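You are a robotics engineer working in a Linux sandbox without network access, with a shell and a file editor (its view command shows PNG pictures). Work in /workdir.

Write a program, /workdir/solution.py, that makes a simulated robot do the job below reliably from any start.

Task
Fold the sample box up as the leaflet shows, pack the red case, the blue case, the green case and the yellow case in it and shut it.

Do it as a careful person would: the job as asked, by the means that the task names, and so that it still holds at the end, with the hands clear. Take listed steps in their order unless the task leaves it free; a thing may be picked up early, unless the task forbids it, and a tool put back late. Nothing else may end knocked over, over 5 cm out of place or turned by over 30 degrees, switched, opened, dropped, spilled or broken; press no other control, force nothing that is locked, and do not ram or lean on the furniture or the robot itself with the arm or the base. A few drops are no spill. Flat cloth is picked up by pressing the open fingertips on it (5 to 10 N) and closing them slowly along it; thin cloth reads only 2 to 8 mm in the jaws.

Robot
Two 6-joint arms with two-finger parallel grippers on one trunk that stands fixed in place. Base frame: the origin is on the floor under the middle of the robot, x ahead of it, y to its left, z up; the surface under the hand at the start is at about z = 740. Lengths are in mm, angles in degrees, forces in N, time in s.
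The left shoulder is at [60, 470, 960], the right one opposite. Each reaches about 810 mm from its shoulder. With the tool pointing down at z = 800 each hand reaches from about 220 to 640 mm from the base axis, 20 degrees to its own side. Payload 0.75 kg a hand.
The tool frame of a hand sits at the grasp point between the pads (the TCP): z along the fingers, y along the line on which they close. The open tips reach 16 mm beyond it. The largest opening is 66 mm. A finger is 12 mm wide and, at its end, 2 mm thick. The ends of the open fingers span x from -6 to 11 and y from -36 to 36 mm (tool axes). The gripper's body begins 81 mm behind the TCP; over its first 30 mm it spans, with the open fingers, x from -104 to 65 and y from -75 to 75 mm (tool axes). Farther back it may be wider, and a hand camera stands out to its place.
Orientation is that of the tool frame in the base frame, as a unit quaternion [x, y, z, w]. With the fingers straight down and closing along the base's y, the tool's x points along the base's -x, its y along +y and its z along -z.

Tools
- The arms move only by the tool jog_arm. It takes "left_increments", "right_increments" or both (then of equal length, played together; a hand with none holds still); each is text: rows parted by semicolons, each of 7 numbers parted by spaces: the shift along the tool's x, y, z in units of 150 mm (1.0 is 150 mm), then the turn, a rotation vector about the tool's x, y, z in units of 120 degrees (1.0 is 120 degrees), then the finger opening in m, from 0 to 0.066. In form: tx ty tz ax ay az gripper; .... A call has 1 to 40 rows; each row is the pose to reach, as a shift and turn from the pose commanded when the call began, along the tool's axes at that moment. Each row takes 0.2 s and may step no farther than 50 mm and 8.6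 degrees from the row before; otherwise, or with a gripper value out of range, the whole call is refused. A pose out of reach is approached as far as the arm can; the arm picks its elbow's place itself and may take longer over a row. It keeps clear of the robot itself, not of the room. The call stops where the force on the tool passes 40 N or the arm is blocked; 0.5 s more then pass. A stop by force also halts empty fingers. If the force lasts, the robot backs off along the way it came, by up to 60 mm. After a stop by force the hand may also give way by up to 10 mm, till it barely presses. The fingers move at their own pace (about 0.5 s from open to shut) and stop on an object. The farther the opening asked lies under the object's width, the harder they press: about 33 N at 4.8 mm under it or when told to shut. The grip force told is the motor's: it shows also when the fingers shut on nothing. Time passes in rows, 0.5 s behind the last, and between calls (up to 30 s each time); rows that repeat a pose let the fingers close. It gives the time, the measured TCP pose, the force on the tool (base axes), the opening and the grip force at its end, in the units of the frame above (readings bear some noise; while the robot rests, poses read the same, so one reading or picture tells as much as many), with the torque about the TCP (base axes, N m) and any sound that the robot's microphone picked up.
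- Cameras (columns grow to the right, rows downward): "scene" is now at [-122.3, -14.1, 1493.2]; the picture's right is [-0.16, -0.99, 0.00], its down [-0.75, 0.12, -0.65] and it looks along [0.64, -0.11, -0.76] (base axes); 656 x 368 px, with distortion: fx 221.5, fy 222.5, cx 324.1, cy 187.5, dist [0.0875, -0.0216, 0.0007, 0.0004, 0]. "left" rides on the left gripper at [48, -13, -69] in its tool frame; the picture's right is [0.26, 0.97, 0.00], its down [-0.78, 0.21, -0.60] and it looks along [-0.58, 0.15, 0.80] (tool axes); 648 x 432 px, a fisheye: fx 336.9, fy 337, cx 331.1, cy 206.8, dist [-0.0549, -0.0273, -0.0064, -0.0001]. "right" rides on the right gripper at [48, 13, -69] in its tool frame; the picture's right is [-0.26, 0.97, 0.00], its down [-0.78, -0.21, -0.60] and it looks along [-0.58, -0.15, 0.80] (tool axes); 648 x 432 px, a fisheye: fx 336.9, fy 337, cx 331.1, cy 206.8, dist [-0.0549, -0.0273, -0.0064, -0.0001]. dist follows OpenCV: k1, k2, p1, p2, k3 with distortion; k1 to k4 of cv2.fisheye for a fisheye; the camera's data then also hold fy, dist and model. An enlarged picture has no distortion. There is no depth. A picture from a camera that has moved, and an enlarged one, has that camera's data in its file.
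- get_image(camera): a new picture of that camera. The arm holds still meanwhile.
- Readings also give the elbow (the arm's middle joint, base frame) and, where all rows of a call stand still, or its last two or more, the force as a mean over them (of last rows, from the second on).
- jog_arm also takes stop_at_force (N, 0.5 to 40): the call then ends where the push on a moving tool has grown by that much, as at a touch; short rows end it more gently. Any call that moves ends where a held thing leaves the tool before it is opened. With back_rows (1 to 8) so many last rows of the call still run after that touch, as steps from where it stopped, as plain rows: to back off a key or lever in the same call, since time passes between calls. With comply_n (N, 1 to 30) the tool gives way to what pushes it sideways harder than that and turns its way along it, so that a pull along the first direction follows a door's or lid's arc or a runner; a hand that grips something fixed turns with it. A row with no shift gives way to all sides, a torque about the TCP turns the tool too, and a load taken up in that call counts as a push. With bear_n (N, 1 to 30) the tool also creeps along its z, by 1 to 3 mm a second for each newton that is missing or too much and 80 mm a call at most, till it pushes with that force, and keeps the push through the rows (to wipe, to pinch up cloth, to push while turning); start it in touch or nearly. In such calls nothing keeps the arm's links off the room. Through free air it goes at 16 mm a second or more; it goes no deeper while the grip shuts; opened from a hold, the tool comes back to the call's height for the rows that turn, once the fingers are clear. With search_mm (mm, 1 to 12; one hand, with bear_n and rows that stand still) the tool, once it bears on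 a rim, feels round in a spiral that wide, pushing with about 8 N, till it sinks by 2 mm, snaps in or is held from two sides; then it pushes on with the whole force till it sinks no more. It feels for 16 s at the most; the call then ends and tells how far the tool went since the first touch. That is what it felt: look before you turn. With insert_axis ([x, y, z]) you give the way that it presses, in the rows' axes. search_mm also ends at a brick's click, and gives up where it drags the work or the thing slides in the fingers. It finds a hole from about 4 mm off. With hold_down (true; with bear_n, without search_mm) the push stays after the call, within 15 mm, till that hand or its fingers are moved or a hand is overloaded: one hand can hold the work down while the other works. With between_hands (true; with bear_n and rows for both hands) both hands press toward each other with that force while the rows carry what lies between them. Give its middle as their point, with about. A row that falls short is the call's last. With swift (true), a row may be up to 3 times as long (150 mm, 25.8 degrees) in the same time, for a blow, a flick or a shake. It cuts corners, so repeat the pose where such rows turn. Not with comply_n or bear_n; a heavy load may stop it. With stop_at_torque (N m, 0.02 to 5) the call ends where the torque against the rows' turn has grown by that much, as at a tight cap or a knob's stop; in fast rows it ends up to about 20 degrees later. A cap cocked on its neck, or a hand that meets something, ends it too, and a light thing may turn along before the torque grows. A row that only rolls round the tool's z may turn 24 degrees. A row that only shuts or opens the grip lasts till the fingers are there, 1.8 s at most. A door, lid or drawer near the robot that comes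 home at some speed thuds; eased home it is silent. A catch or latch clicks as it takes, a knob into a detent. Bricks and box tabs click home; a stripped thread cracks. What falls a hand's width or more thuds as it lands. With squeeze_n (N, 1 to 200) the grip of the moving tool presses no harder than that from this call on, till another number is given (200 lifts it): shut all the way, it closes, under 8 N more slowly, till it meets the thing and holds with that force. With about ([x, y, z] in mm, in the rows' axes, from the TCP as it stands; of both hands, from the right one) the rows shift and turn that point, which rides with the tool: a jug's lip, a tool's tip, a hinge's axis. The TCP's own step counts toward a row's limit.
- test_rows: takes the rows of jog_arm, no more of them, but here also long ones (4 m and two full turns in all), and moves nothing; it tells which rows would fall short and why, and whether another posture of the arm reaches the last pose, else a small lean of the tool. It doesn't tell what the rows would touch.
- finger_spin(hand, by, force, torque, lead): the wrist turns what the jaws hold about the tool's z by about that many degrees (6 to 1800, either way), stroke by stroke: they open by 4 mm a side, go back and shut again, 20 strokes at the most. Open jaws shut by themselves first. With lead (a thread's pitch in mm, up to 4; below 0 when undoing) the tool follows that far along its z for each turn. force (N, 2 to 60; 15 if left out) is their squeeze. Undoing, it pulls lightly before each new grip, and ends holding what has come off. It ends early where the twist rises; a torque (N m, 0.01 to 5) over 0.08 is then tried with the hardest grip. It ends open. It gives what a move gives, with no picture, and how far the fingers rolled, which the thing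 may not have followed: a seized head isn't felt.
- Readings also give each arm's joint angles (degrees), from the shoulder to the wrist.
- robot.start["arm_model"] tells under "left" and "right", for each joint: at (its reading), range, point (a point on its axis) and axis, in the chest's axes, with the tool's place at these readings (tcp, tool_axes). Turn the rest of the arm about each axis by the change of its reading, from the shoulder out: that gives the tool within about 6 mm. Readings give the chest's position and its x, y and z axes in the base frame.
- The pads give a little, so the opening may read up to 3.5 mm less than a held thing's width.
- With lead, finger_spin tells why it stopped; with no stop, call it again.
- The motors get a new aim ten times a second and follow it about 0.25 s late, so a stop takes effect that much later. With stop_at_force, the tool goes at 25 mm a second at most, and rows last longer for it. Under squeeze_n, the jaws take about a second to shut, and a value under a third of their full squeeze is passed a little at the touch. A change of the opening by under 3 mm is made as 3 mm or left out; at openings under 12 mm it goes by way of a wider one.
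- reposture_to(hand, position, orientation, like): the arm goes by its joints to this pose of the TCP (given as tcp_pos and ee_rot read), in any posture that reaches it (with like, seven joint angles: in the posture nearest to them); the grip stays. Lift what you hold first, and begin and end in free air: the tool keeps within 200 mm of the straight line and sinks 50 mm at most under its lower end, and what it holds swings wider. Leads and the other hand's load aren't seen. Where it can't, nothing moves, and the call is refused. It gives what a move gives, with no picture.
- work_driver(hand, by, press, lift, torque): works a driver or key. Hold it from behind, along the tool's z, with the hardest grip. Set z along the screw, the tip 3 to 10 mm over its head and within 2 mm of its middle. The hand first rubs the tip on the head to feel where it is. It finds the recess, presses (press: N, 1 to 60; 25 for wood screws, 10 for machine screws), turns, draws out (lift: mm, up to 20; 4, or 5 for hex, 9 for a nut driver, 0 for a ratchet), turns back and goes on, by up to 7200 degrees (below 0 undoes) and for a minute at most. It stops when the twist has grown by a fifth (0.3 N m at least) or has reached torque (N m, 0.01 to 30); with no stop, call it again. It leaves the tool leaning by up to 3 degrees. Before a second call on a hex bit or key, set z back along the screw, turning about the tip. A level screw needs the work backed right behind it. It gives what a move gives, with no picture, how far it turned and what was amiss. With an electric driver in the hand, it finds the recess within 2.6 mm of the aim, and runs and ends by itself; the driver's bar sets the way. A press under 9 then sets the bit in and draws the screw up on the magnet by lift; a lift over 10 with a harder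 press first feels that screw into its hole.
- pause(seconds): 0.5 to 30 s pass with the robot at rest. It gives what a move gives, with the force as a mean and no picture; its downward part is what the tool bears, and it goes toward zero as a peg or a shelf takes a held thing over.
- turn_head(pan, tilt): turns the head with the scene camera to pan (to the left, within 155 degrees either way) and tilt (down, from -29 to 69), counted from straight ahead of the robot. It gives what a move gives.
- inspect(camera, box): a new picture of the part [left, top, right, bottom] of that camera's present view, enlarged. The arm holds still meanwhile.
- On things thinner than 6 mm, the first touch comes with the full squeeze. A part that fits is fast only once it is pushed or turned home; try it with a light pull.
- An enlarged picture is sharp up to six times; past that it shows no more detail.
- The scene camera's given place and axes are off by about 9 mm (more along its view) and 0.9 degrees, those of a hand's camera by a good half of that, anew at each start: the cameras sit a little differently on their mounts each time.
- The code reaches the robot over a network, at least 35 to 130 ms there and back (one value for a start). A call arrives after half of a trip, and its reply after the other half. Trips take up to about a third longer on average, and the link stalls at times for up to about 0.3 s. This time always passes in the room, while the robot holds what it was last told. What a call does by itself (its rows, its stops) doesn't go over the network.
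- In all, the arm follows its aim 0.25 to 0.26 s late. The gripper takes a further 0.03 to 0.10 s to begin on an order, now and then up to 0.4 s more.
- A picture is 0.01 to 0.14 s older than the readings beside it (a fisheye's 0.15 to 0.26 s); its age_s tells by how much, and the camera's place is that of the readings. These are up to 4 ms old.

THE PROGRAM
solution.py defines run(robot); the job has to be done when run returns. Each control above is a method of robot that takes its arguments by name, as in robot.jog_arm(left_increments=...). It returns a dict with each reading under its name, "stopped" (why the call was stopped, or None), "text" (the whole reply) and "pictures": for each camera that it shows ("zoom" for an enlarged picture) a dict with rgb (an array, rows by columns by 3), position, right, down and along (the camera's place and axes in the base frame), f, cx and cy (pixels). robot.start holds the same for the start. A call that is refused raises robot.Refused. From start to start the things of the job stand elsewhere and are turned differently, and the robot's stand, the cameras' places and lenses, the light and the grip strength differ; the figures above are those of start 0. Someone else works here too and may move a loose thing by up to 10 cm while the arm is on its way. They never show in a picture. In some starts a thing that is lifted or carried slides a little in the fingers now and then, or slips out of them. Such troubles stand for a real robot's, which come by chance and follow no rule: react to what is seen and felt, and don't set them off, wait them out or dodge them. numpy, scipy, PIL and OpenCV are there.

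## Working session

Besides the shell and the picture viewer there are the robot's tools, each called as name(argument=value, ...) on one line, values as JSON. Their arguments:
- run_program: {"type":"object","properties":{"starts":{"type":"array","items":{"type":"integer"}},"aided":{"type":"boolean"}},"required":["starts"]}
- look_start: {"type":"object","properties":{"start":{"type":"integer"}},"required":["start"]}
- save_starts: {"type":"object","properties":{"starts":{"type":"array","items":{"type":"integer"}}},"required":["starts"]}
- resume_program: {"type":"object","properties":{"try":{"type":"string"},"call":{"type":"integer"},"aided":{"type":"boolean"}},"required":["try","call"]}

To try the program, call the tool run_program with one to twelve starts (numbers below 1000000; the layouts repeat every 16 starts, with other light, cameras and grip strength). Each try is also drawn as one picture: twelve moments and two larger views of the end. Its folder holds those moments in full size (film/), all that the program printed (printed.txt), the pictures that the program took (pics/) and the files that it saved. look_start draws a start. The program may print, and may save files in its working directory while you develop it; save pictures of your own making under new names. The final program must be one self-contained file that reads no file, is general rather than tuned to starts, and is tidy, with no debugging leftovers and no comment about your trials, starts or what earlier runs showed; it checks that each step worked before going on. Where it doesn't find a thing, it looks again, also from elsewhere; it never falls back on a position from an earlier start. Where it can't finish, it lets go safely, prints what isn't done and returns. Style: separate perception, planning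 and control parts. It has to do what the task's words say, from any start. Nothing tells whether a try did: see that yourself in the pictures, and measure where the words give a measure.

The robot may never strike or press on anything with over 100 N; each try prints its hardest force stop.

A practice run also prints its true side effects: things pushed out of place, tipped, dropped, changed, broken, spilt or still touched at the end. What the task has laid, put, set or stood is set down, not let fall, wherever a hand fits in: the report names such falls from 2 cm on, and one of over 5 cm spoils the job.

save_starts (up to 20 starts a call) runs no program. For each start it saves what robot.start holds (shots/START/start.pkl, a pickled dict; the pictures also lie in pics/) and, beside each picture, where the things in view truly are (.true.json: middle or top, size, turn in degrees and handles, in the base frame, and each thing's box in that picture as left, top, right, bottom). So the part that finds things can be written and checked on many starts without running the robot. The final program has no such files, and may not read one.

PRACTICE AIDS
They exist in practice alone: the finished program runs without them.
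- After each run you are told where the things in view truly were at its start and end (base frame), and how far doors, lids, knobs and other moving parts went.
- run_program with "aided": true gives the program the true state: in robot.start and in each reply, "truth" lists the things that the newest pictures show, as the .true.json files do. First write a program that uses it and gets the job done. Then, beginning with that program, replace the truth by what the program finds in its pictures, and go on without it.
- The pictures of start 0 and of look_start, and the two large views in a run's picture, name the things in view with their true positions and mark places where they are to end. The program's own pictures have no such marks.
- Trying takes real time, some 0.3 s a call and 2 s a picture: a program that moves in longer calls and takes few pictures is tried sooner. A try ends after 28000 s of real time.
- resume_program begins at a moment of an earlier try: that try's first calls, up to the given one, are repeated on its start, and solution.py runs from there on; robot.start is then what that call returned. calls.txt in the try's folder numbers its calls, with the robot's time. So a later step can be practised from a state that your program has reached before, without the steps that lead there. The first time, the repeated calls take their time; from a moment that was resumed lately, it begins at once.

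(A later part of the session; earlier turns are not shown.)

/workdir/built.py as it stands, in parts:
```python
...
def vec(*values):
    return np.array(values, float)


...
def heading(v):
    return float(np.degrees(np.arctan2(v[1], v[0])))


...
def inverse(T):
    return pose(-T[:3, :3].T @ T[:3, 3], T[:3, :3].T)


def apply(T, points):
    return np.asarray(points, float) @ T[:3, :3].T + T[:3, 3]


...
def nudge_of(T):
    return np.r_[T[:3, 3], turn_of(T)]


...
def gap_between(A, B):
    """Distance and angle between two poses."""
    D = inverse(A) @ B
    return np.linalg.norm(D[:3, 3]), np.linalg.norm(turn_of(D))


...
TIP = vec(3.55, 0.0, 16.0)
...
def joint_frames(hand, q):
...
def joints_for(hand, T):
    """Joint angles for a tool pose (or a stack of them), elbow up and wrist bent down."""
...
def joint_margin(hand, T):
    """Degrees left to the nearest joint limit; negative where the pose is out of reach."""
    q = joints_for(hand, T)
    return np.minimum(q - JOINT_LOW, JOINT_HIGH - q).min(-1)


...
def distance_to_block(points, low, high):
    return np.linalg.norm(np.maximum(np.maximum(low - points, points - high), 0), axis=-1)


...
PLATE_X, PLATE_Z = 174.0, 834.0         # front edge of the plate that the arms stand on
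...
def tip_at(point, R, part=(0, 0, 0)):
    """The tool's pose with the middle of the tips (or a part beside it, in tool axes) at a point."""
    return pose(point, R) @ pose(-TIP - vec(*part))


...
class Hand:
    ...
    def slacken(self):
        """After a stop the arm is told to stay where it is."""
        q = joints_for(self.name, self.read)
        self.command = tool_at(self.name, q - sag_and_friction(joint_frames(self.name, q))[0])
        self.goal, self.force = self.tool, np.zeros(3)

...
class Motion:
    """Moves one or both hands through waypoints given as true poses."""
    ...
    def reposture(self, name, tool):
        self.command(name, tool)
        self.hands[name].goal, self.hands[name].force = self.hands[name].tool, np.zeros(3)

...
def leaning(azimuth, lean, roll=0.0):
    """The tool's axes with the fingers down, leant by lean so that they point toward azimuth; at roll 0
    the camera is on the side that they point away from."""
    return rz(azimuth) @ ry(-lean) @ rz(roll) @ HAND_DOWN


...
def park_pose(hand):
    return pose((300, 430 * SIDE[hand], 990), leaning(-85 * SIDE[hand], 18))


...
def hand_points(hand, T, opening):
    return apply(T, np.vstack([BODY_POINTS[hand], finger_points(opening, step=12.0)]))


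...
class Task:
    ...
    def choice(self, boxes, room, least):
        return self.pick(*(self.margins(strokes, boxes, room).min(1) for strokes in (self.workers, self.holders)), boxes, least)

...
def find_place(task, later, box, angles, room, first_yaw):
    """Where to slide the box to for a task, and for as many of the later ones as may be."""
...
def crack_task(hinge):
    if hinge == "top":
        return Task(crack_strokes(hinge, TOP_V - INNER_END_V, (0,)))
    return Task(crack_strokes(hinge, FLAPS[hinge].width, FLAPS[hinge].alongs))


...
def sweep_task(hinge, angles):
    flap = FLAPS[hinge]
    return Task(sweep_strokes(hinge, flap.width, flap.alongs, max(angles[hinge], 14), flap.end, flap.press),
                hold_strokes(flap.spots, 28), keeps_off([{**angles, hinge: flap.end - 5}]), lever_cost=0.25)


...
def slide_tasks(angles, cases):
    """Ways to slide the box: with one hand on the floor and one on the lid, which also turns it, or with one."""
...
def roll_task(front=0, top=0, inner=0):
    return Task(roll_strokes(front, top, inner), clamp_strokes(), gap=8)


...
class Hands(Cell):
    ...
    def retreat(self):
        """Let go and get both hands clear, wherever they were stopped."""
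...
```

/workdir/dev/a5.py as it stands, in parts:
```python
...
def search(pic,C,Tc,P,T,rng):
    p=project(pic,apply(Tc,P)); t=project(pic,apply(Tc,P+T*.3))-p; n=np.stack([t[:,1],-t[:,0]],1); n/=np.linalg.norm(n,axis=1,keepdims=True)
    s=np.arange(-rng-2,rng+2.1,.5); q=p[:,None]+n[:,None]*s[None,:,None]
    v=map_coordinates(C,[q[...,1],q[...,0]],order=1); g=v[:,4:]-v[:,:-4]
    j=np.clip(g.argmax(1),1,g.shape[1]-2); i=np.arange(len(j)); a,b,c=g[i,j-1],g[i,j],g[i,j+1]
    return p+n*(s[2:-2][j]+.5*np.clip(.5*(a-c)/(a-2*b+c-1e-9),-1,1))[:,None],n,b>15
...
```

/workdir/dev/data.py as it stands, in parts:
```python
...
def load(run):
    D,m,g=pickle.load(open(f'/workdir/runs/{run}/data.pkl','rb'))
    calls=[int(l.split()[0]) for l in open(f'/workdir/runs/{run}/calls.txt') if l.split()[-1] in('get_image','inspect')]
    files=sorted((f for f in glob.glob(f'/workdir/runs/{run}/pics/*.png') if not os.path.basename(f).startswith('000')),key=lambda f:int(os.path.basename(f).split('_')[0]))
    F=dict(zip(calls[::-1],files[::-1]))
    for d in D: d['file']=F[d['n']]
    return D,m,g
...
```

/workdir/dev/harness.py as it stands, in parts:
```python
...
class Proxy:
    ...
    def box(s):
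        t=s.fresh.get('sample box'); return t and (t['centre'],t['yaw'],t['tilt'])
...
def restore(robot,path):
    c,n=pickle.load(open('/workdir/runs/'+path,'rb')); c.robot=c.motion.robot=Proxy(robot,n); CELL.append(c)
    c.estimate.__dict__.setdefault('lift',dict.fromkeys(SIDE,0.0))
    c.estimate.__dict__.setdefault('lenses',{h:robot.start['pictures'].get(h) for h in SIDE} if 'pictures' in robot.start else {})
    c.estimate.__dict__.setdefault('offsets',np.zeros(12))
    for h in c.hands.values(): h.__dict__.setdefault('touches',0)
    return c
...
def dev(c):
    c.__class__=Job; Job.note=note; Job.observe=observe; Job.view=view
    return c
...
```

```bash
cd /workdir; cat src/vision.py
```

```text
from boxmodel import *

# ======================================================================================
# Perception
# ======================================================================================

PLATE_X, PLATE_Z = 174.0, 834.0         # front edge of the plate that the arms stand on


def camera_pose(picture):
    U, _, V = np.linalg.svd(np.stack([picture["right"], picture["down"], picture["along"]], 1))
    return pose(picture["position"], U @ V)


def tool_reading(reply, hand):
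    return pose(reply[hand + "_tcp_pos"], Rotation.from_quat(reply[hand + "_ee_rot"]).as_matrix())


def project(picture, points):
    """Pixels of points that are given in the camera's frame."""
    x, y, z = points[..., 0], points[..., 1], points[..., 2]
    k = picture.get("dist")
    if picture.get("model") == "fisheye":
        r = np.hypot(x, y) + 1e-9
        angle = np.arctan2(r, z)
        t = np.minimum(angle, 1.3) ** 2
        scale = angle * (1 + t * (k[0] + t * (k[1] + t * (k[2] + t * k[3])))) / r
        a, b = x * scale, y * scale
    else:
        a, b = x / np.maximum(z, 1.0), y / np.maximum(z, 1.0)
        if picture.get("model") == "radial":
            t = np.minimum(a * a + b * b, 3.2)
            g = 1 + t * (k[0] + t * (k[1] + t * k[4]))
            a, b = (a * g + 2 * k[2] * a * b + k[3] * (t + 2 * a * a),
                    b * g + k[2] * (t + 2 * b * b) + 2 * k[3] * a * b)
    return np.stack([a * picture["f"] + picture["cx"], b * picture.get("fy", picture["f"]) + picture["cy"]], -1)


def sample(image, pixels, order=1):
    return map_coordinates(image, [pixels[..., 1], pixels[..., 0]], order=order)


def brownness(rgb):
    f = cv2.GaussianBlur(rgb.astype("f4"), (0, 0), 0.7)
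    return f[..., 0] - f[..., 2]


def block(x, y, z):
    return np.array([(a, b, c) for a in x for b in y for c in z], float)


FINGER_SECTIONS = ((16, (-1.6, 8.7), (0, 1.5)), (-10, (-10.5, 14.2), (2.3, 12)), (-36, (-19, 19.5), (4.6, 23)),
                   (-44, (-23, 25), (5.3, 25)), (-54, (-26, 29), (6, 26.5)), (-81, (-20, 22), (6.5, 27)))


def finger_solids(opening):
    """Convex pieces of both fingers, as corner points in the tool frame."""
    solids = []
    for s in (1, -1):
        rings = [block(x, s * (opening / 2 + vec(*y)), (z,)) for z, x, y in FINGER_SECTIONS]
        solids += [np.vstack(pair) for pair in zip(rings, rings[1:])]
    return solids


def hand_body_solids(hand):
    return [block((-32, 36), (-75, 75), (-81, -114)), block((40, 70), (-SIDE[hand] * 3, -SIDE[hand] * 30), (-68, -100)),
            block((-104, -30), (-26, 26), (-88, -150)), block((-32, 32), (-32, 32), (-114, -225))]


def arm_solids(hand, tool, opening):
    """Convex pieces of a whole arm in the base frame."""
    frames = joint_frames(hand, joints_for(hand, tool))
    solids = [apply(tool, solid) for solid in finger_solids(opening) + hand_body_solids(hand)]
    solids.append(apply(frames[2], block((-40, 330), (-48, 48), (-36, 36))))
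    solids.append(apply(frames[1], block((-36, 85), (-55, 55), (-40, 335))))
    return solids


def blot_out(mask, picture, solid):
    """Clear the pixels that a convex solid (camera frame) covers."""
    i, j = np.triu_indices(len(solid), 1)
    f = np.linspace(0, 1, 7)[:, None, None]
    points = (solid[i] * (1 - f) + solid[j] * f).reshape(-1, 3)
    points = points[points[:, 2] > 4]
    if len(points) > 2:
        pixels = np.clip(project(picture, points), -4000, 4000).astype(np.int32)
        cv2.fillConvexPoly(mask, cv2.convexHull(pixels), 0)


def clear_view(picture, camera, solids, margin):
    """1 where the picture shows the room and not the robot."""
    height, width = picture["rgb"].shape[:2]
    mask = np.ones((height, width), np.uint8)
    if picture.get("model") == "fisheye":
        rows, columns = np.mgrid[:height, :width]
        mask[np.hypot(columns - picture["cx"], rows - picture["cy"]) > 0.93 * picture["f"]] = 0
    plate = [block((-200, PLATE_X), (y, y + 150), (PLATE_Z - 62, PLATE_Z)) for y in range(-600, 600, 150)]
    for solid in solids + plate:
        solid = apply(inverse(camera), solid)
        if np.linalg.norm(solid, axis=1).max() > 55:          # not the camera's own housing
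            blot_out(mask, picture, solid)
    return cv2.erode(mask, np.ones((2 * margin + 1,) * 2, np.uint8), borderValue=0)


def falling_edges(image, clear, pixels, normals, reach, level):
    """Offsets along the normals to where the image falls most sharply nearby, and where that was found."""
    steps = np.arange(-reach - 2, reach + 2.1, 0.5)
    line = pixels[:, None] + normals[:, None] * steps[None, :, None]
    values, seen = sample(image, line), sample(clear, line, 0) > 0
    fall = (values[:, :-4] - values[:, 4:]) * (seen[:, :-4] & seen[:, 4:])
    a, b, c = fall[:, :-2], fall[:, 1:-1], fall[:, 2:]
    peak = (b >= a) & (b > c) & (b > level / 2) & seen[:, :-6] & seen[:, 6:]
    score = peak * np.minimum(b, level) * np.exp(-0.5 * (steps[3:-3] / reach) ** 2)
    i, j = np.arange(len(pixels)), score.argmax(1)
    a, b, c = a[i, j], b[i, j], c[i, j]
    return steps[3:-3][j] + 0.5 * np.clip(0.5 * (a - c) / (a - 2 * b + c - 1e-9), -1, 1), score.max(1) > 0


def finger_outline(opening):
    """Points on the edges of the fingers that a hand's own camera sees against the room, and their directions."""
    points, along = [], []
    for s in (1, -1):
        y = s * opening / 2
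        edges = [((8.7, y + s * 0.46, 16), (0.208, s * 0.414, -1), s, np.linspace(2, 30, 15))]
        if opening > 15:
            edges += [((8.7, y, 16), (-1, 0, 0), -s, np.linspace(2.5, 8, 5)),
                      ((-1.6, y, 16), (-0.331, s * 0.088, -1), -s, np.linspace(3, 30, 12))]
        for start, direction, sense, lengths in edges:
            points += [vec(*start) + vec(*direction) * d for d in lengths]
            along += [vec(*direction) * sense] * len(lengths)
    return np.array(points), np.array(along)


def first_hits(poses, eye, rays):
    """For rays from the eye (box frame): how many ray lengths away the nearest panel is, and its number."""
    nearest, which = np.full(len(rays), np.inf), np.full(len(rays), -1)
    for number, (name, (_, _, _, outline)) in enumerate(PANELS.items()):
        T = inverse(poses[name])
        o, d = apply(T, eye), rays @ T[:3, :3].T
        for z in (0.0, CARD):
            t = (z - o[2]) / np.where(np.abs(d[:, 2]) < 1e-9, 1e-9, d[:, 2])
            at = o[:2] + t[:, None] * d[:, :2]
            hit = (t > 0) & (t < nearest) & inside_polygon(outline, at)
            if name == "floor":
                hit &= ~((np.abs(np.abs(at[:, 0]) - 51) < 18) & (np.abs(at[:, 1] + 69.75) < 2.25))
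            nearest[hit], which[hit] = t[hit], number
    return nearest, which


class Estimate:
    """What is known of the arms' and cameras' errors and of the box, as a mean and a covariance."""

    ARM = {"left": slice(0, 9), "right": slice(15, 24)}
    MOUNT = {"left": slice(9, 15), "right": slice(24, 30), "scene": slice(30, 36)}
    PLAY = slice(36, 42)        # the error of the hand in the picture at hand that the model leaves
    BOX = slice(42, 45)
    ANGLES = slice(45, 45 + len(HINGES))
    WHOLE_BOX = slice(BOX.start, ANGLES.stop)

    def __init__(self, start):
        arm = [1, 1.2, 1.5, 2.5, 2, 2, 4, 4, 4, 4, 4, 4, 0.4, 0.4, 0.4]
        spread = vec(*arm, *arm, 7, 7, 9, 0.7, 0.7, 0.7, *[1] * 6, 1, 1, 1, *[0.05] * len(HINGES))
        self.x, self.cov = np.zeros(len(spread)), np.diag(spread ** 2)
        self.lift = dict.fromkeys(SIDE, 0.0)        # how much higher than seen the fingers are, by touch
        self.offsets = np.zeros(12)                 # how the cameras of the parked hands are off beyond that
        self.lenses = {h: start["pictures"][h] for h in SIDE}
        self.mount = {h: inverse(tool_reading(start, h)) @ camera_pose(self.lenses[h]) for h in SIDE}

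    @property
    def box(self):
        return on_table(*self.x[self.BOX])

    @property
    def angles(self):
        return dict(zip(HINGES, self.x[self.ANGLES]))

    @property
    def state(self):
        return np.r_[self.x[self.WHOLE_BOX], self.offsets]

    @state.setter
    def state(self, state):
        self.x[self.WHOLE_BOX], self.offsets = state[:-12], state[-12:]

    def tool(self, hand, read):
        return pose(self.lift[hand] * UP) @ true_tool(hand, read, self.x[self.ARM[hand]])

    def joints(self, hand, tool):
        return joints_to_read(hand, pose(-self.lift[hand] * UP) @ tool, self.x[self.ARM[hand]])

    def reset(self, part, mean, spread):
        self.x[part] = mean
        self.cov[part, :] = self.cov[:, part] = 0
        self.cov[part, part] = np.diag(np.asarray(spread, float) ** 2)

    def camera(self, name, picture, x=None):
        """The true pose of the camera that took a picture."""
        x = self.x if x is None else x
        if name == "scene":
            return camera_pose(picture) @ nudge(x[self.MOUNT[name]])
        tool = true_tool(name, camera_pose(picture) @ inverse(self.mount[name]), x[self.ARM[name]])
        return tool @ nudge(x[self.PLAY]) @ self.camera_in_tool(name, x)

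    def hand_view(self, hand, read):
        """The camera data that a picture from this hand would have."""
        return dict(self.lenses[hand], **dict(zip(("right", "down", "along", "position"), (read @ self.mount[hand])[:3].T)))

    def camera_in_tool(self, hand, x):
        return nudge(x[self.MOUNT[hand]]) @ self.mount[hand]

    def refine(self, measure, free, reaches, offset=0.0):
        """Fit the state to edges, starting at an offset from it. measure(x, reach) searches for them and gives
        a function of the state for their misses in pixels, and their weights. Returns the last misses."""
        prior, information = self.x.copy(), np.linalg.inv(self.cov)
        x, gained, misses = self.x + offset, 0, np.zeros(0)
        for reach in reaches:
            miss, weight = measure(x, reach)
            if len(weight) < 8:
                return np.zeros(0)
            misses = miss(x)
            J = np.zeros((len(misses), len(x)))
            for i in free:
                step = np.zeros(len(x))
                step[i] = 0.01
                J[:, i] = (miss(x + step) - misses) / 0.01
            scale, dx = max(reach / 5, 0.6), np.zeros(len(x))
            for widen in (3, 2, 1.4, 1, 1):
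                w = weight / scale ** 2 / (1 + ((misses + J @ dx) / (scale * widen)) ** 2) ** 2
                gained = J.T @ (J * w[:, None])
                dx = -np.linalg.solve(information + gained, J.T @ (w * misses) + information @ (x - prior))
            x, misses = x + dx, misses + J @ dx
        self.x, self.cov = x, np.linalg.inv(information + gained)
        return misses

    def see_fingers(self, hand, picture, opening):
        """Find the camera's place on the hand from its fingertips, seen against the card."""
        image = brownness(picture["rgb"])
        clear = np.ones(image.shape, np.uint8)
        points, along = finger_outline(opening)

        def pixels(x, at):
            return project(picture, apply(inverse(self.camera_in_tool(hand, x)), at))

        def measure(x, reach):
            p = pixels(x, points)
            n = unit(pixels(x, points + 0.3 * along) - p)[:, ::-1] * (-1, 1)
            offset, found = falling_edges(image, clear, p, n, reach, np.percentile(image, 85) / 2.5)
            target, n, at = (p + n * offset[:, None])[found], n[found], points[found]
            return lambda y: ((pixels(y, at) - target) * n).sum(1), np.full(len(at), 0.3)

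        part = self.MOUNT[hand]
        return self.refine(measure, range(part.start, part.stop), (40, 30, 20, 12, 6, 3, 3))

    def match_box(self, name, picture, solids, reaches):
        """Like see_box, but from one first guess after another till most of the outline fits. If it never does,
        nothing is changed and the answer is False."""
        x, cov = self.x, self.cov
        offsets = np.random.default_rng(0).multivariate_normal(0 * x, cov, 16)
        best = (0.55, x, cov)
        for offset in (0.0, *offsets):
            self.x, self.cov = x.copy(), cov.copy()
            matched, expected = self.see_box(name, picture, solids, reaches, offset)
            if matched / max(expected, 50) > best[0]:
                best = (matched / max(expected, 50), self.x, self.cov)
            if best[0] > 0.7:
                break
        self.x, self.cov = best[1:]
        print("   match", name, best[0])  # dev
        return self.x is not x

    def see_box(self, name, picture, solids, reaches, offset=0.0):
        """Update from the outline of the box in a picture; solids are the robot's parts that may hide it.
        Gives how many points of the outline fit, and how many should be seen."""
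        self.reset(self.PLAY, 0, (0.7, 0.7, 0.5, 0.15, 0.15, 0.15))
        image = brownness(picture["rgb"])
        clear = clear_view(picture, self.camera(name, picture), solids, 4 + reaches[0] // 4)
        level = max(np.percentile(image[clear > 0], 95) / 2.5, 10) if clear.any() else 10
        folded = {}

        def view(x):
            key = x[self.ANGLES].tobytes()
            if key not in folded:
                folded[key] = panel_poses(dict(zip(HINGES, x[self.ANGLES])))
            return inverse(self.camera(name, picture, x)) @ on_table(*x[self.BOX]), folded[key]

        def measure(x, reach):
            to_camera, poses = view(x)
            eye = inverse(to_camera)[:3, 3]
            faces = np.array([CARD * (apply(inverse(poses[p]), eye)[2] > CARD / 2) for p in PANELS])
            keep = ~RIM_IS_CREASE
            panel = RIM_PANEL[keep]
            flat = np.c_[RIM_AT[keep], faces[panel]]
            out = np.c_[RIM_NORMAL[keep], np.zeros(len(flat))]
            at, beside, ahead = (fold_points(poses, panel, flat + d) for d in (0, out, np.cross(UP, out)))
            inner = fold_points(poses, panel, flat - 0.3 * out)
            outer = fold_points(poses, panel, flat + 1.5 * out)
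            behind, what = first_hits(poses, eye, outer - eye)
            shown = (first_hits(poses, eye, inner - eye)[0] > 0.999) & ((what < 0) | (what == panel))
            p, p_out, p_ahead = (project(picture, apply(to_camera, a)) for a in (at, beside, ahead))
            n = unit(p_ahead - p)[:, ::-1] * (1, -1)
            across = ((p_out - p) * n).sum(1)
            n *= np.sign(across)[:, None]
            shown &= (apply(to_camera, at)[:, 2] > 20) & (np.abs(across) > 0.2) & (sample(clear, p, 0) > 0)
            panel, flat, p, n, edge = panel[shown], flat[shown], p[shown], n[shown], RIM_EDGE[keep][shown]
            self.expected = len(p)
            if not len(p):
                return None, ()
            offset, found = falling_edges(image, clear, p, n, reach, level)
            panel, flat, target, n, edge = (a[found] for a in (panel, flat, p + n * offset[:, None], n, edge))

            def miss(y):
                T, P = view(y)
                return ((project(picture, apply(T, fold_points(P, panel, flat))) - target) * n).sum(1)
            return miss, 1 / np.maximum(np.bincount(edge)[edge] / 1.5, 3) if len(edge) else ()

        parts = [self.MOUNT[name], self.BOX] + ([self.ARM[name], self.PLAY] if name in SIDE else [])
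        free = [i for part in parts for i in range(part.start, part.stop)]
        free += [i for i in range(self.ANGLES.start, self.ANGLES.stop) if self.cov[i, i] > 0.01]
        misses = self.refine(measure, free, reaches, offset)
        self.x[self.PLAY] = 0
        return np.sum(np.abs(misses) < 1.2), self.expected


def table_view(picture, camera, xs, ys, z):
    """The pixels at which the picture shows a grid of points at one height."""
    X, Y = np.meshgrid(xs, ys, indexing="ij")
    return project(picture, apply(inverse(camera), np.stack([X, Y, np.full_like(X, z)], -1))).astype("f4")


def find_blank(picture, camera, solids):
    """The place and turn of the flat blank in a picture of the table, and how well it matches (up to 1)."""
    cell, half = 4.0, 85
    xs, ys = np.arange(-240, 1100, cell), np.arange(-760, 760, cell)
    pixels = table_view(picture, camera, xs, ys, TABLE_Z + CARD)
    rgb = cv2.remap(picture["rgb"], pixels, None, cv2.INTER_LINEAR).astype("f4")
    seen = cv2.remap(clear_view(picture, camera, solids, 2), pixels, None, cv2.INTER_NEAREST) > 0
    r, g, b = rgb[..., 0], rgb[..., 1], rgb[..., 2]
    card = (r > 55) & (r - b > 0.24 * r) & (g > 0.62 * r) & (g < 0.92 * r) & (b > 0.3 * r)
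    evidence = (np.where(card, 1, -1) * seen).astype("f4")
    best = (-np.inf,)
    for yaw in np.arange(-180, 180, 3.0):
        shape = np.zeros((2 * half + 1,) * 2, np.uint8)
        for _, _, _, outline in PANELS.values():
            corners = outline @ rz(yaw)[:2, :2].T / cell + half
            cv2.fillPoly(shape, [np.round(corners[:, ::-1] * 16).astype(np.int32)], 1, shift=4)
        template = 2 * shape.astype("f4") - cv2.dilate(shape, np.ones((9, 9), np.uint8))
        scores = cv2.matchTemplate(evidence, template, cv2.TM_CCORR)
        i, j = np.unravel_index(scores.argmax(), scores.shape)
        if scores[i, j] > best[0]:
            best = (scores[i, j], xs[i + half], ys[j + half], yaw, scores[i, j] / np.abs(template).sum())
    return vec(*best[1:4]), best[4]


CARD_COLOUR = vec(200, 166, 120)
COLOURED_DEPTH = 7.0        # a case's coloured lid reaches this far down
CASE_HUES = {                # hues, and the least saturation at each
    "red": ((-16, 14), (0.36, 0.42)), "blue": ((195, 240), (0.3, 0.3)), "green": ((105, 165), (0.26, 0.26)),
    "yellow": ((37, 52, 68), (0.65, 0.26, 0.26))}
MAP_CELL = 4.0
MAP_X, MAP_Y = np.arange(160, 900, MAP_CELL), np.arange(-660, 660, MAP_CELL)


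def colour_gains(picture, camera, box):
    """The factors for a camera's channels that give the flat blank its standard hue."""
    points = [(u, v, CARD) for u in range(-80, 81, 8) for v in range(-60, 250, 8)]
    pixels = project(picture, apply(inverse(camera) @ box, points))
    rgb = np.stack([sample(picture["rgb"][..., k], pixels, 0) for k in range(3)], 1).astype(float)
    rgb = rgb[(rgb[:, 0] - rgb[:, 2] > 0.2 * rgb[:, 0]) & (rgb[:, 0] > 0.7 * np.percentile(rgb[:, 0], 90))]
    gains = CARD_COLOUR / np.median(rgb, 0)
    return gains / gains.mean()


def colour_mask(rgb, colour):
    hue, saturation, value = cv2.split(cv2.cvtColor(cv2.GaussianBlur(rgb.astype("f4"), (0, 0), 0.8), cv2.COLOR_RGB2HSV))
    return (saturation > np.interp(wrap(hue - 120) + 120, *CASE_HUES[colour], left=1, right=1)) & (value > 55)


def find_case(picture, camera, gains, colour, clear, near=None):
    """The pose of a case (its origin under its middle) that best explains a patch of its colour, or None."""
    mask = (colour_mask(picture["rgb"] * gains, colour) & (clear > 0)).astype("f4")
    xs, ys = (MAP_X, MAP_Y) if near is None else (np.arange(-140, 140, 2.0) + at for at in near[:2])
    cell = xs[1] - xs[0]
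    pixels = table_view(picture, camera, xs, ys, TABLE_Z + CASE_HEIGHT - 2)
    top = cv2.remap(mask, pixels, None, cv2.INTER_LINEAR)
    inner, outer = (cv2.boxFilter(top, -1, (int(mm / cell) | 1,) * 2) * mm ** 2 for mm in (50, 100))
    scores = (inner - 2 * (outer - inner)) / CASE_WIDTH ** 2
    i, j = np.unravel_index(scores.argmax(), scores.shape)
    if scores[i, j] < 0.2:
        return None
    xs, ys = (np.arange(-44, 44, 0.5) + at for at in (xs[i], ys[j]))
    top = cv2.remap(mask, table_view(picture, camera, xs, ys, TABLE_Z + CASE_HEIGHT), None, cv2.INTER_LINEAR)
    count, labels, stats, _ = cv2.connectedComponentsWithStats((top > 0.5).astype(np.uint8))
    patches = [k for k in range(1, count) if stats[k, 4] > 0.15 * stats[1:, 4].max()]
    rows, columns = np.nonzero(np.isin(labels, patches))
    hull = cv2.convexHull(np.c_[xs[rows], ys[columns]].astype("f4"))[:, 0]
    skirt = COLOURED_DEPTH * (camera[:2, 3] - hull.mean(0)) / (camera[2, 3] - TABLE_Z - CASE_HEIGHT)
    best = None
    for yaw in np.arange(0, 90, 1.0):
        axes = rz(yaw)[:2, :2]
        low, high = (hull @ axes).min(0) - np.minimum(skirt @ axes, 0), (hull @ axes).max(0) - np.maximum(skirt @ axes, 0)
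        if best is None or np.sum(high - low) < best[0].sum():
            best = (high - low, axes @ (low + high) / 2, yaw)
    size, middle, yaw = best
    return on_table(*middle, yaw) if np.abs(size - CASE_WIDTH).max() < 11 else None


def find_obstacles(picture, camera, clear, known):
    """For each cell of the map, the distance to the nearest thing that stands on the table, apart from
    the known ones, which are given as convex solids."""
    clear = clear.copy()
    for solid in known:
        blot_out(clear, picture, apply(inverse(camera), solid))
    clear = cv2.erode(clear, np.ones((7, 7), np.uint8))
    pixels = table_view(picture, camera, MAP_X, MAP_Y, TABLE_Z)
    light = cv2.remap(picture["rgb"].max(2) * clear, pixels, None, cv2.INTER_NEAREST)
    things = (light > 1.9 * np.percentile(light[light > 0], 35)).astype(np.uint8)
    things = cv2.morphologyEx(things, cv2.MORPH_OPEN, np.ones((3, 3), np.uint8))
    things = cv2.morphologyEx(things, cv2.MORPH_CLOSE, np.ones((9, 9), np.uint8))
    return MAP_CELL * (cv2.distanceTransform(1 - things, cv2.DIST_L2, 5) - cv2.distanceTransform(things, cv2.DIST_L2, 5))
```

```bash
cd /workdir; sed -n '30,42p;68,76p;105,133p' runs/111_start48/out.txt | cut -c1-200; cat > /tmp/a.py <<'E'
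import sys,pickle,glob,re
sys.path.insert(0,'/workdir/dev'); import os; os.chdir('/tmp')
from harness import *
import builtins; print=builtins._print
c,_=pickle.load(open(f'/workdir/runs/111_start48/cp_130.pkl','rb'))
est=c.estimate
task=crack_task('side-'); later=[sweep_task('side-',est.angles),crack_task('top'),roll_task()]
room=c.room
target=find_place(task,later,est.box,est.angles,room,c.first_yaw)
print(est.x[est.BOX],target[:2,3],heading(target[:,0]))
ends=np.array([est.box,target])
ch=next(filter(None,(t.choice(ends,room,2) for t in slide_tasks(est.angles,[]))))
for s in ch:
    T=est.box@s.first.tool
    P=hand_points(s.hand,T,0)
    print(s.hand,apply(T,TIP),T[:3,:3].round(2),joints_for(s.hand,T), 'minx',P[:,0].min(), P[P[:,0].argmin()])
    fr=joint_frames(s.hand,joints_for(s.hand,T)); print([f[:3,3].round() for f in fr])
E
python3 /tmp/a.py
```

```text
sync 91 [286.  17.  32.] err [ 0.4  0.3 -0.6]  fe+:0/-5 side+:84/85 be+:0/-5
CHECKPOINT side+ call 91
== side- t 139.3
   grip blue right 39.8 [-0.3 -2.  -1.1]
   put 39.8 [-1.6  0.2 -1.7] [-0.3 -0.7  2.4]
sync 106 [286.  18.  32.] err [ 0.4  1.5 -0.6]  
   r press tip [ -2.9 -30.8   2.1] off [-2.9 -0.8 -0.7] F [-2.5 -2.7 11.9] w 0.0 25.7  
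["left hand out of reach, approached as far as the arm can: row 39 (row 39: the arm would meet the robot's body; short by 25.0 mm and 0.0 degrees)"]
   STOP a pose was out of reach
sync 130 [284.  12.  31.] err [-1.   1.5  0. ]  side-:2/0
   r press tip [ -1.7 -30.    3.4] off [-1.7  0.  -0.8] F [-0.8 -3.5 14.3] w 0.0 24.0  
["left hand out of reach, approached as far as the arm can: row 39 (row 39: the arm would meet the robot's body; short by 23.0 mm and 0.0 degrees)"]
   STOP a pose was out of reach
   r press tip [ -0.7 -32.7   3.5] off [-0.7 -2.7 -0.6] F [-2.2 -2.3 14.4] w 0.0 26.1  
["left hand out of reach, approached as far as the arm can: row 39 (row 39: the arm would meet the robot's body; short by 24.0 mm and 0.0 degrees)"]
   STOP a pose was out of reach
sync 319 [286.   2.  31.] err [ 0.9  0.7 -0.3]  side-:3/0
   r press tip [ -2.2 -31.6   1.9] off [-2.2 -1.6 -0.9] F [-2.3 -0.6 15.9] w 0.0 25.5  
   l press tip [  1.2 151.2   5.9] off [1.2 1.2 0.6] F [ 0.7  1.4 10.3] w 0.0 0.0  
   slid to [389.8 -14.6   8.3] for [392.5 -20. ] 7.91 2 hands
sync 347 [381. -15.  19.] err [-0.7  0.1 -0. ]  
   r touch tip [21.   1.4  0.6] off [ 1.8  1.4 -0.9] F [ 3.4  0.5 10.7] w 66.0 0.0  
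sync 457 [384. -10.  20.] err [ 1.   1.3 -0.5]  be-:92/91
CHECKPOINT back_ear- call 457
== front ear+ t 838.8
   r press tip [ -3.4 -32.7   2. ] off [-3.4 -2.7 -0.8] F [-2.  -0.3 15.3] w 0.0 0.1  
   l press tip [ -1.1 192.8   3. ] off [-1.1  2.8  0.2] F [-2.3  3.6 15.8] w 0.0 0.1  
   slid to [343.1 -22.4   8.4] for [342.5 -20. ] 7.91 2 hands
sync 487 [370. -13.  17.] err [ 0.9  1.7 -0.5]  
   r press tip [ -1.3 -32.2   2. ] off [-1.3 -2.2 -0.8] F [-1.7 -0.  10.4] w 0.3 0.0  
   l press tip [ -1.5 193.8   3.2] off [-1.5  3.8  0.4] F [ 0.3  3.8 12.8] w 0.0 0.1  
   slid to [347.2 -23.7   9.2] for [342.5 -20. ] 7.91 2 hands
sync 518 [367. -16.  16.] err [ 0.3  1.9 -0.8]  
   r press tip [ -1.7 -31.9   2. ] off [-1.7 -1.9 -0.8] F [-1.3 -0.5 14.7] w 0.0 0.1  
   l press tip [ -1.4 193.    3. ] off [-1.4  3.   0.2] F [-2.2  2.5 16.9] w 0.0 0.1  
   slid to [342.  -22.1   8.1] for [342.5 -20. ] 7.91 2 hands
sync 546 [358. -16.  13.] err [0.5 2.  0. ]  
   r press tip [ -2.5 -31.7   2.1] off [-2.5 -1.7 -0.7] F [-2.8 -2.2 14.7] w 0.0 0.1  
   l press tip [ -1.3 192.3   2.9] off [-1.3  2.3  0.1] F [ 0.2  2.8 15. ] w 0.0 0.0  
   slid to [346.1 -23.    8.9] for [342.5 -20. ] 7.91 2 hands
sync 577 [354. -18.  12.] err [-0.2  2.1 -0.4]  
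   r press tip [ -2.1 -32.4   1.9] off [-2.1 -2.4 -0.9] F [-2.2 -1.4 11.5] w 0.8 0.1  
   l press tip [ -0.7 191.9   3. ] off [-0.7  1.9  0.2] F [-0.6  3.1 15.3] w 0.0 0.1  
   slid to [343.2 -21.8   8.4] for [342.5 -20. ] 7.91 2 hands
sync 604 [348. -19.  10.] err [-0.1  0.8 -1. ]  
   l press tip [ -2.  103.3   4. ] off [-2.   3.3 -0.1] F [-1.2  4.4 21.9] w 0.0 0.1  
   r fold tip [-36.9  -0.3  30.5] off [-0.4 -0.3  0.9] F [ 2.8 -0.6  2.8] w 6.8 0.3  
   r leave tip [ 6.2 55.5 45.8] off [ 1.4  0.5 -0.9] F [ 0.1 -1.8  1. ] w 15.9 0.1  
   l leave tip [  0.1 100.   19.2] off [ 0.1 -0.   0. ] F [-0.6 -0.5 -1.8] w 0.0 0.1  
sync 630 [348. -18.  10.] err [ 0.3  1.2 -1. ]  fe+:81/80
CHECKPOINT front_ear+ call 630
[284.1  11.9  31.4] [392.5 -20. ] 7.913260269440695
right [299.7 -13.7 753.1] [[-0.5  0.8 -0.1]
 [ 0.8  0.5  0.2]
 [ 0.3 -0.  -1. ]] [ 56.3  42.6  84.1  18.3  48.3 103.2] minx 232.4627026352589 [232.5 -47.4 855.2]
[array([  60., -470.,  960.]), array([  60., -470.,  960.]), array([ 197., -264., 1140.]), array([ 286., -131., 1020.]), array([331., -64., 961.]), array([316., -41., 859.]), array([304., -20., 768.])]
left [205.9 139.9 751.8] [[-0.2 -0.9 -0.2]
 [-1.   0.2  0.1]
 [ 0.   0.3 -1. ]] [ -59.4   30.   110.   -13.7   51.4 -126.1] minx 152.25303642173137 [152.3 119.5 864.9]
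[array([ 60., 470., 960.]), array([ 60., 470., 960.]), array([ 163.,  296., 1190.]), array([ 228.,  186., 1037.]), array([261., 130., 960.]), array([235., 137., 859.]), array([211., 142., 767.])]
```

```bash
cd /workdir; cat > solution.py <<'E'
import sys; sys.path.insert(0,'/workdir/dev')
from harness import *
@guarded
def run(robot):
    c=dev(restore(robot,'111_start48/cp_1015.pkl'))
    print(robot.start['text'])
    c.motion.take(robot.start)
    for h in c.hands.values(): h.slacken()
    t=Motion.take
    def take(s,r):
        t(s,r); H=s.hands['left']
        print('--',r['time_s'],r['left_joint angles'],gap_between(H.command,H.read),[l for l in r['text'].split('\n') if not re.match(r'(left|right)_|chest|head|time',l)])
        return r
    Motion.take=take
    c.retreat()
    Motion.take=t
    H=c.hands['left']
    c.motion.reposture('left',park_pose('left'))
    plate=(vec(-200,-600,PLATE_Z-62),vec(PLATE_X,600,PLATE_Z))
    for y in (140,330):
      for z in (748,800):
        for az,lean in ((0,0),(180,15),(90,15),(0,15)):
            for roll in (0,90,180,270):
                R=leaning(az,lean,roll)
                Ts=[tip_at((x,y,z),R) for x in np.arange(300,140,-5.0)]
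                if min(joint_margin('left',T) for T in Ts)<1: continue
                rows=';'.join(' '.join('%.5f'%v for v in np.r_[nudge_of(inverse(H.command)@T)/([150]*3+[120]*3),0.0]) for T in Ts)
                try: r=robot.test_rows(left_increments=rows)
                except Exception as e: print('ref',e); continue
                m=re.search(r'rows? (\d+)',r['text'])
                k=int(m.group(1))-1 if m else len(Ts)-1
                P=hand_points('left',Ts[k],0); d=distance_to_block(P,*plate)
                print(y,z,az,lean,roll,'first bad x',apply(Ts[k],TIP)[0],'dist',d.min(),apply(inverse(Ts[k]),P[d.argmin()]),P[d.argmin()],r['text'][:150].replace('\n',' | ') if roll==0 else '')
E
```

```text
(no output)
```

resume_program(try="111_start48", call=1028, aided=true)

```text
start 48: the program ran to its end; ended at 1778 s after 65 calls; force stops 1, the hardest at 45 N; side effects: none; picture: runs/113_start48/film.png
truly, at the start (base frame, mm): sample box middle [300.0, 25.0, 741.0], turned 32.0 degrees; red case middle [375.0, -298.0, 749.0], turned -1.0 degrees; sample box inside top [299.0, 26.0, 743.0], turned 32.0 degrees; blue case middle [406.0, -189.0, 749.0], turned 119.0 degrees; green case middle [337.0, 344.0, 749.0], turned 80.0 degrees; yellow case middle [562.0, 287.0, 749.0], turned -151.0 degrees; sample box wall top middle [367.0, -81.0, 741.0], turned to -0.0 degrees (shut 90.0, open 0.0); sample box front wall middle [353.0, -59.0, 741.0], turned to -0.0 degrees (shut 90.0, open 0.0); sample box inner wall middle [381.0, -103.0, 741.0], turned to 0.0 degrees (shut 90.0, open 0.0); sample box left front ear middle [258.0, -122.0, 741.0], turned to -0.0 degrees (shut 90.0, open 0.0); sample box right front ear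 middle [451.0, 0.0, 741.0], turned to -0.0 degrees (shut 90.0, open 0.0); sample box left side middle [204.0, -36.0, 741.0], turned to 0.0 degrees (shut 90.0, open 0.0); sample box right side middle [397.0, 86.0, 741.0], turned to 0.0 degrees (shut 90.0, open 0.0); sample box right back ear middle [344.0, 169.0, 741.0], turned to 0.0 degrees (shut 90.0, open 0.0); sample box right lid wing middle [283.0, 246.0, 741.0], turned to 0.0 degrees (shut 90.0, open 0.0); sample box back wall middle [247.0, 109.0, 741.0], turned to -0.0 degrees (shut 90.0, open 0.0)
truly, at the end (base frame, mm): sample box middle [410.0, -35.0, 741.0], turned 11.0 degrees; red case middle [456.0, -47.0, 752.0], turned 24.0 degrees; sample box inside top [410.0, -34.0, 743.0], turned 11.0 degrees; blue case middle [368.0, -68.0, 752.0], turned 98.0 degrees; green case middle [439.0, -1.0, 752.0], turned 101.0 degrees; yellow case middle [364.0, -17.0, 752.0], turned 101.0 degrees; sample box lid flap middle [357.0, 242.0, 742.0], turned to 0.5 degrees (shut 90.0, open 0.0); sample box left lid wing middle [289.0, 141.0, 759.0], turned to 94.2 degrees (shut 90.0, open 0.0); sample box lid middle [374.0, 154.0, 742.0], turned to -0.0 degrees (shut 90.0, open 0.0); sample box left front ear middle [362.0, -119.0, 764.0], turned to 89.6 degrees (shut 90.0, open 0.0); sample box right lid wing middle [474.0, 176.0, 749.0], turned to 26.7 degrees (shut 90.0, open 0.0); sample box wall top middle [424.0, -108.0, 787.0], turned to 88.4 degrees (shut 90.0, open 0.0); sample box front wall middle [424.0, -111.0, 764.0], turned to 89.4 degrees (shut 90.0, open 0.0); sample box inner wall middle [423.0, -104.0, 765.0], turned to 90.7 degrees (shut 90.0, open 0.0); notebook middle [666.0, 540.0, 774.0],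 turned -95.0 degrees; sample box left side middle [320.0, -53.0, 764.0], turned to 89.1 degrees (shut 90.0, open 0.0)
truly, parts that move: sample box wall top turns from 90 (shut) to 0 (open) degrees: -0 at the start, -0 to 98 on the way, 88.4 at the end; sample box front wall turns from 90 (shut) to 0 (open) degrees: -0 at the start, -0.2 to 90.6 on the way, 89.4 at the end; sample box inner wall turns from 90 (shut) to 0 (open) degrees: 0 at the start, -0.1 to 110.1 on the way, 90.7 at the end; sample box left front ear turns from 90 (shut) to 0 (open) degrees: -0 at the start, -23 to 144.4 on the way, 89.6 at the end; sample box right front ear turns from 90 (shut) to 0 (open) degrees: -0 at the start, -18.9 to 136.8 on the way, 89.6 at the end; sample box left side turns from 90 (shut) to 0 (open) degrees: 0 at the start, 0 to 144.4 on the way, 89.1 at the end; sample box right side turns from 90 (shut) to 0 (open) degrees: 0 at the start, -0.1 to 144.7 on the way, 91.5 at the end; sample box right back ear turns from 90 (shut) to 0 (open) degrees: 0 at the start, -19.3 to 154.2 on the way, 87 at the end
```

```bash
cd /workdir; cat $(ls -d runs/* | tail -1)/out.txt | cut -c1-420
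```

```text
time_s: 1754.4
left_tcp_pos: [454.0, 214.6, 769.3]
left_ee_rot: [0.738, -0.636, 0.135, -0.18]
left_contact_force: [4.0, -1.2, 25.9]
left_moment: [-0.19, 0.23, 0.07]
left_grip_width: 49.9
left_grasp_force: 7.9
left_joint angles: [41.7, 33.9, 0.0, 105.4, -42.2, 31.9, 174.7]
left_elbow: [222.0, 326.0, 1176.0]
left hand out of reach, approached as far as the arm can: row 4 (row 4: joint 6 at its end (1 is at the shoulder); short by 5.0 mm and 3.0 degrees)
right_tcp_pos: [294.6, -432.0, 993.0]
right_ee_rot: [-0.687, 0.709, 0.107, 0.116]
right_contact_force: [-0.4, -0.3, 0.5]
right_moment: [-0.02, 0.01, 0.03]
right_grip_width: 66.0
right_grasp_force: 0.0
right_joint angles: [-5.9, -22.1, 0.0, 127.1, 18.6, 76.5, -98.8]
right_elbow: [3.1, -464.1, 1260.1]
left joints allow a turn about the tool's z of: [350.0, 0.0]
chest position: [-0.2, -0.4, 960.0]
chest axes: [[1.0, 0.0, 0.0003], [0.0, 1.0, 0.0002], [-0.0003, -0.0002, 1.0]]
head pan, tilt: [0.0, 55.1]
-- 1756.0 [38.4, 33.0, 0.0, 105.1, -29.0, 27.5, 160.1] (np.float64(9.990473363540726), np.float64(6.879013265888097)) ['stops so far: 1, the hardest at 45 N', 'stopped (left hand): the force on the tool passed its limit at 45 N (the readings are from after the stop); the commanded pose is now the measured one']
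-- 1756.8 [38.4, 33.0, 0.0, 105.3, -29.7, 27.5, 160.4] (np.float64(8.838551917593733), np.float64(6.626467573259578)) ['stops so far: 1, the hardest at 45 N']
-- 1759.4 [35.7, 25.4, 0.0, 108.0, -11.4, 28.6, 141.9] (np.float64(17.568462088197982), np.float64(6.438677137831292)) ["left joints allow a turn about the tool's z of: [310.0, -30.0]", 'stops so far: 1, the hardest at 45 N']
-- 1760.7 [35.7, 25.4, 0.0, 108.0, -11.4, 28.6, 141.9] (np.float64(17.488918484243825), np.float64(6.438677137831292)) ["right joints allow a turn about the tool's z of: [270.0, -70.0]", 'stops so far: 1, the hardest at 45 N']
-- 1769.3 [-9.1, -10.9, 0.0, 123.0, 22.4, 75.7, -93.8] (np.float64(37.85017382705535), np.float64(7.173019662135304)) ["left joints allow a turn about the tool's z of: [80.0, -270.0]", 'stops so far: 1, the hardest at 45 N']
-- 1770.6 [-13.5, -11.9, 0.0, 123.5, 23.7, 78.4, -108.3] (np.float64(39.07828706961247), np.float64(7.266235404758579)) ["left joints allow a turn about the tool's z of: [60.0, -280.0]", 'stops so far: 1, the hardest at 45 N']
140 748 0 0 0 first bad x 225.0 dist 0.0 [ 55. -30. -68.] [173.6 110.  832. ] left hand would fall short: row 16, 17, 18, 19, 20, 21, 22, 23, 24, 25, 26, 27, 28, 29, 30, 31, 32 (row 16: the arm would meet the robot's body; short
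140 748 0 0 90 first bad x 230.0 dist 11.0 [-32.  60. -81.] [170.  175.6 845. ] 
140 748 0 0 180 first bad x 205.0 dist 1.89 [-25.6  26.5 -56. ] [175.9 113.5 820. ] 
140 748 0 0 270 first bad x 230.0 dist 11.0 [-32. -75. -81.] [155.  104.5 845. ] 
140 748 180 15 0 first bad x 185.0 dist 0.88 [-23.    5.3 -44. ] [174.9 134.7 812.8] left hand would fall short: row 24, 25, 26, 27, 28, 29, 30, 31, 32 (row 24: the arm would meet the robot's body; short by 5.0 mm and 0.0 degrees; no c
140 748 180 15 90 first bad x 215.0 dist 24.61 [-32. -60. -81.] [182.1 104.4 857.2] 
140 748 180 15 180 first bad x 180.0 dist 0.55 [ 28.5   6.  -56. ] [174.6 146.  824. ] 
140 748 180 15 270 first bad x 215.0 dist 24.61 [-32.  60. -81.] [182.1 175.6 857.2] 
140 748 90 15 90 first bad x 205.0 dist 0.0 [-32.  30. -81.] [169.4  85.9 833.9] 
140 748 90 15 180 first bad x 250.0 dist 1.0 [-32. -75. -81.] [175.   80.6 832.5] 
140 748 90 15 270 first bad x 230.0 dist 0.0 [ 70.  -30.  -78.7] [163.6  86.5 831.7] 
140 748 0 15 0 first bad x 255.0 dist 0.0 [ 70.  -30.  -89.3] [163.6 110.  832.5] left hand would fall short: row 10, 11, 12, 13, 14, 15, 16, 17, 18, 19, 20, 21, 22, 23, 24, 25, 26, 27, 28, 29, 30, 31, 32 (row 10: the arm would meet
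140 748 0 15 180 first bad x 300.0 dist 0.0 [-104.  -26.  -88.] [169.2 166.  820.6] 
140 748 0 15 270 first bad x 275.0 dist 0.6 [-32. -75. -92.] [174.6 104.5 832.9] 
140 800 0 0 0 first bad x 185.0 dist 0.77 [13.8  2.1 -8. ] [174.8 142.1 824. ] left hand would fall short: row 24, 25, 26, 27, 28, 29, 30, 31, 32 (row 24: the arm would meet the robot's body; short by 5.0 mm and 0.0 degrees; no c
140 800 0 0 90 first bad x 220.0 dist 28.39 [-17.7  21.3 -32. ] [198.7 161.2 848. ] 
140 800 0 0 180 first bad x 190.0 dist 2.0 [-13.8   3.2 -20. ] [172.7 136.8 836. ] 
140 800 0 0 270 first bad x 220.0 dist 28.39 [-17.7 -21.3 -32. ] [198.7 118.8 848. ] 
140 800 180 15 0 first bad x 180.0 dist 0.0 [-9.8  2.1 -8. ] [173.3 137.9 826.6] left hand would fall short: row 25, 26, 27, 28, 29, 30, 31, 32 (row 25: the arm would meet the robot's body; short by 6.0 mm and 0.0 degrees; no clear
140 800 180 15 90 first bad x 210.0 dist 30.05 [-13.8 -16.2 -20. ] [203.6 122.7 839. ] 
140 800 180 15 180 first bad x 180.0 dist 1.03 [ 8.7 -0.  16. ] [175.  140.  801.3] 
140 800 180 15 270 first bad x 210.0 dist 30.05 [-13.8  16.2 -20. ] [203.6 157.3 839. ] 
140 800 90 15 90 first bad x 195.0 dist 3.68 [-13.8   3.2 -20. ] [177.7 127.6 833.9] 
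140 800 90 15 180 first bad x 225.0 dist 30.48 [-17.7 -21.3 -32. ] [203.7 107.1 840.9] 
140 800 90 15 270 first bad x 185.0 dist 0.0 [ 16.2  -3.2 -20. ] [172.3 127.6 833.9] 
140 800 0 15 0 first bad x 195.0 dist 0.0 [ 16.2   3.2 -20. ] [173.4 143.2 831.5] left hand would fall short: row 22, 23, 24, 25, 26, 27, 28, 29, 30, 31, 32 (row 22: the arm would meet the robot's body; short by 5.0 mm and 0.0 degre
140 800 0 15 180 first bad x 205.0 dist 4.95 [-13.8   3.2 -20. ] [179.  136.8 830.3] 
140 800 0 15 270 first bad x 240.0 dist 31.6 [-23. -25. -44.] [200.3 113.4 851.5] 
330 748 0 0 0 first bad x 225.0 dist 0.0 [ 55. -30. -68.] [173.6 300.  832. ] left hand would fall short: row 16, 17, 18, 19, 20, 21, 22, 23, 24, 25, 26, 27, 28, 29, 30, 31, 32 (row 16: the arm would meet the robot's body; short
330 748 0 0 90 first bad x 230.0 dist 11.0 [-32.  60. -81.] [170.  365.6 845. ] 
330 748 0 0 180 first bad x 205.0 dist 1.89 [-25.6  26.5 -56. ] [175.9 303.5 820. ] 
330 748 0 0 270 first bad x 230.0 dist 11.0 [-32. -75. -81.] [155.  294.4 845. ] 
330 748 180 15 0 first bad x 185.0 dist 0.88 [-23.    5.3 -44. ] [174.9 324.7 812.8] left hand would fall short: row 24, 25, 26, 27, 28, 29, 30, 31, 32 (row 24: the arm would meet the robot's body; short by 5.0 mm and 0.0 degrees; no c
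330 748 180 15 90 first bad x 215.0 dist 24.61 [-32. -60. -81.] [182.1 294.4 857.2] 
330 748 180 15 180 first bad x 180.0 dist 0.55 [ 28.5   6.  -56. ] [174.6 336.  824. ] 
330 748 180 15 270 first bad x 215.0 dist 24.61 [-32.  60. -81.] [182.1 365.6 857.2] 
330 748 90 15 0 first bad x 250.0 dist 1.0 [ 36.  75. -81.] [175.  273.6 833.3] left hand would fall short: row 11, 12, 13, 14, 15, 16, 17, 18, 19, 20, 21, 22, 23, 24, 25, 26, 27, 28, 29, 30, 31, 32 (row 11: the arm would meet the
330 748 90 15 90 first bad x 205.0 dist 0.0 [-32.  30. -81.] [169.4 275.9 833.9] 
330 748 90 15 180 first bad x 250.0 dist 1.0 [-32. -75. -81.] [175.  270.6 832.5] 
330 748 90 15 270 first bad x 230.0 dist 0.0 [ 70.  -30.  -78.7] [163.6 276.5 831.7] 
330 748 0 15 0 first bad x 260.0 dist 0.0 [ 70.  -30.  -89.3] [168.6 300.  832.5] left hand would fall short: row 9, 10, 11, 12, 13, 14, 15, 16, 17, 18, 19, 20, 21, 22, 23, 24, 25, 26, 27, 28, 29, 30, 31, 32 (row 9: the arm would me
330 748 0 15 180 first bad x 300.0 dist 0.0 [-104.  -26.  -88.] [169.2 356.  820.6] 
330 748 0 15 270 first bad x 275.0 dist 0.6 [-32. -75. -92.] [174.6 294.4 832.9] 
330 800 0 0 0 first bad x 185.0 dist 0.77 [13.8  2.1 -8. ] [174.8 332.1 824. ] left hand would fall short: row 24, 25, 26, 27, 28, 29, 30, 31, 32 (row 24: the arm would meet the robot's body; short by 5.0 mm and 0.0 degrees; no c
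330 800 0 0 90 first bad x 220.0 dist 28.39 [-17.7  21.3 -32. ] [198.7 351.2 848. ] 
330 800 0 0 180 first bad x 190.0 dist 2.0 [-13.8   3.2 -20. ] [172.7 326.8 836. ] 
330 800 0 0 270 first bad x 220.0 dist 28.39 [-17.7 -21.3 -32. ] [198.7 308.8 848. ] 
330 800 180 15 0 first bad x 180.0 dist 0.0 [-9.8  2.1 -8. ] [173.3 327.9 826.6] left hand would fall short: row 25, 26, 27, 28, 29, 30, 31, 32 (row 25: the arm would meet the robot's body; short by 6.0 mm and 0.0 degrees; no clear
330 800 180 15 90 first bad x 210.0 dist 30.05 [-13.8 -16.2 -20. ] [203.6 312.7 839. ] 
330 800 180 15 180 first bad x 180.0 dist 1.03 [ 8.7  0.  16. ] [175.  330.  801.3] 
330 800 180 15 270 first bad x 210.0 dist 30.05 [-13.8  16.2 -20. ] [203.6 347.3 839. ] 
330 800 90 15 0 first bad x 225.0 dist 30.87 [ 18.7  21.3 -32. ] [203.7 303.  842.4] left hand would fall short: row 16, 17, 18, 19, 20, 21, 22, 23, 24, 25, 26, 27, 28, 29, 30, 31, 32 (row 16: the arm would meet the robot's body; short
330 800 90 15 90 first bad x 195.0 dist 3.68 [-13.8   3.2 -20. ] [177.7 317.6 833.9] 
330 800 90 15 180 first bad x 225.0 dist 30.48 [-17.7 -21.3 -32. ] [203.7 297.1 840.9] 
330 800 90 15 270 first bad x 185.0 dist 0.0 [ 16.2  -3.2 -20. ] [172.3 317.6 833.9] 
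330 800 0 15 0 first bad x 195.0 dist 0.0 [ 16.2   3.2 -20. ] [173.4 333.2 831.5] left hand would fall short: row 22, 23, 24, 25, 26, 27, 28, 29, 30, 31, 32 (row 22: the arm would meet the robot's body; short by 6.0 mm and 0.0 degre
330 800 0 15 180 first bad x 205.0 dist 4.95 [-13.8   3.2 -20. ] [179.  326.8 830.3] 
330 800 0 15 270 first bad x 240.0 dist 31.6 [-23. -25. -44.] [200.3 303.4 851.5] 
CHECKPOINT end call 1022
```

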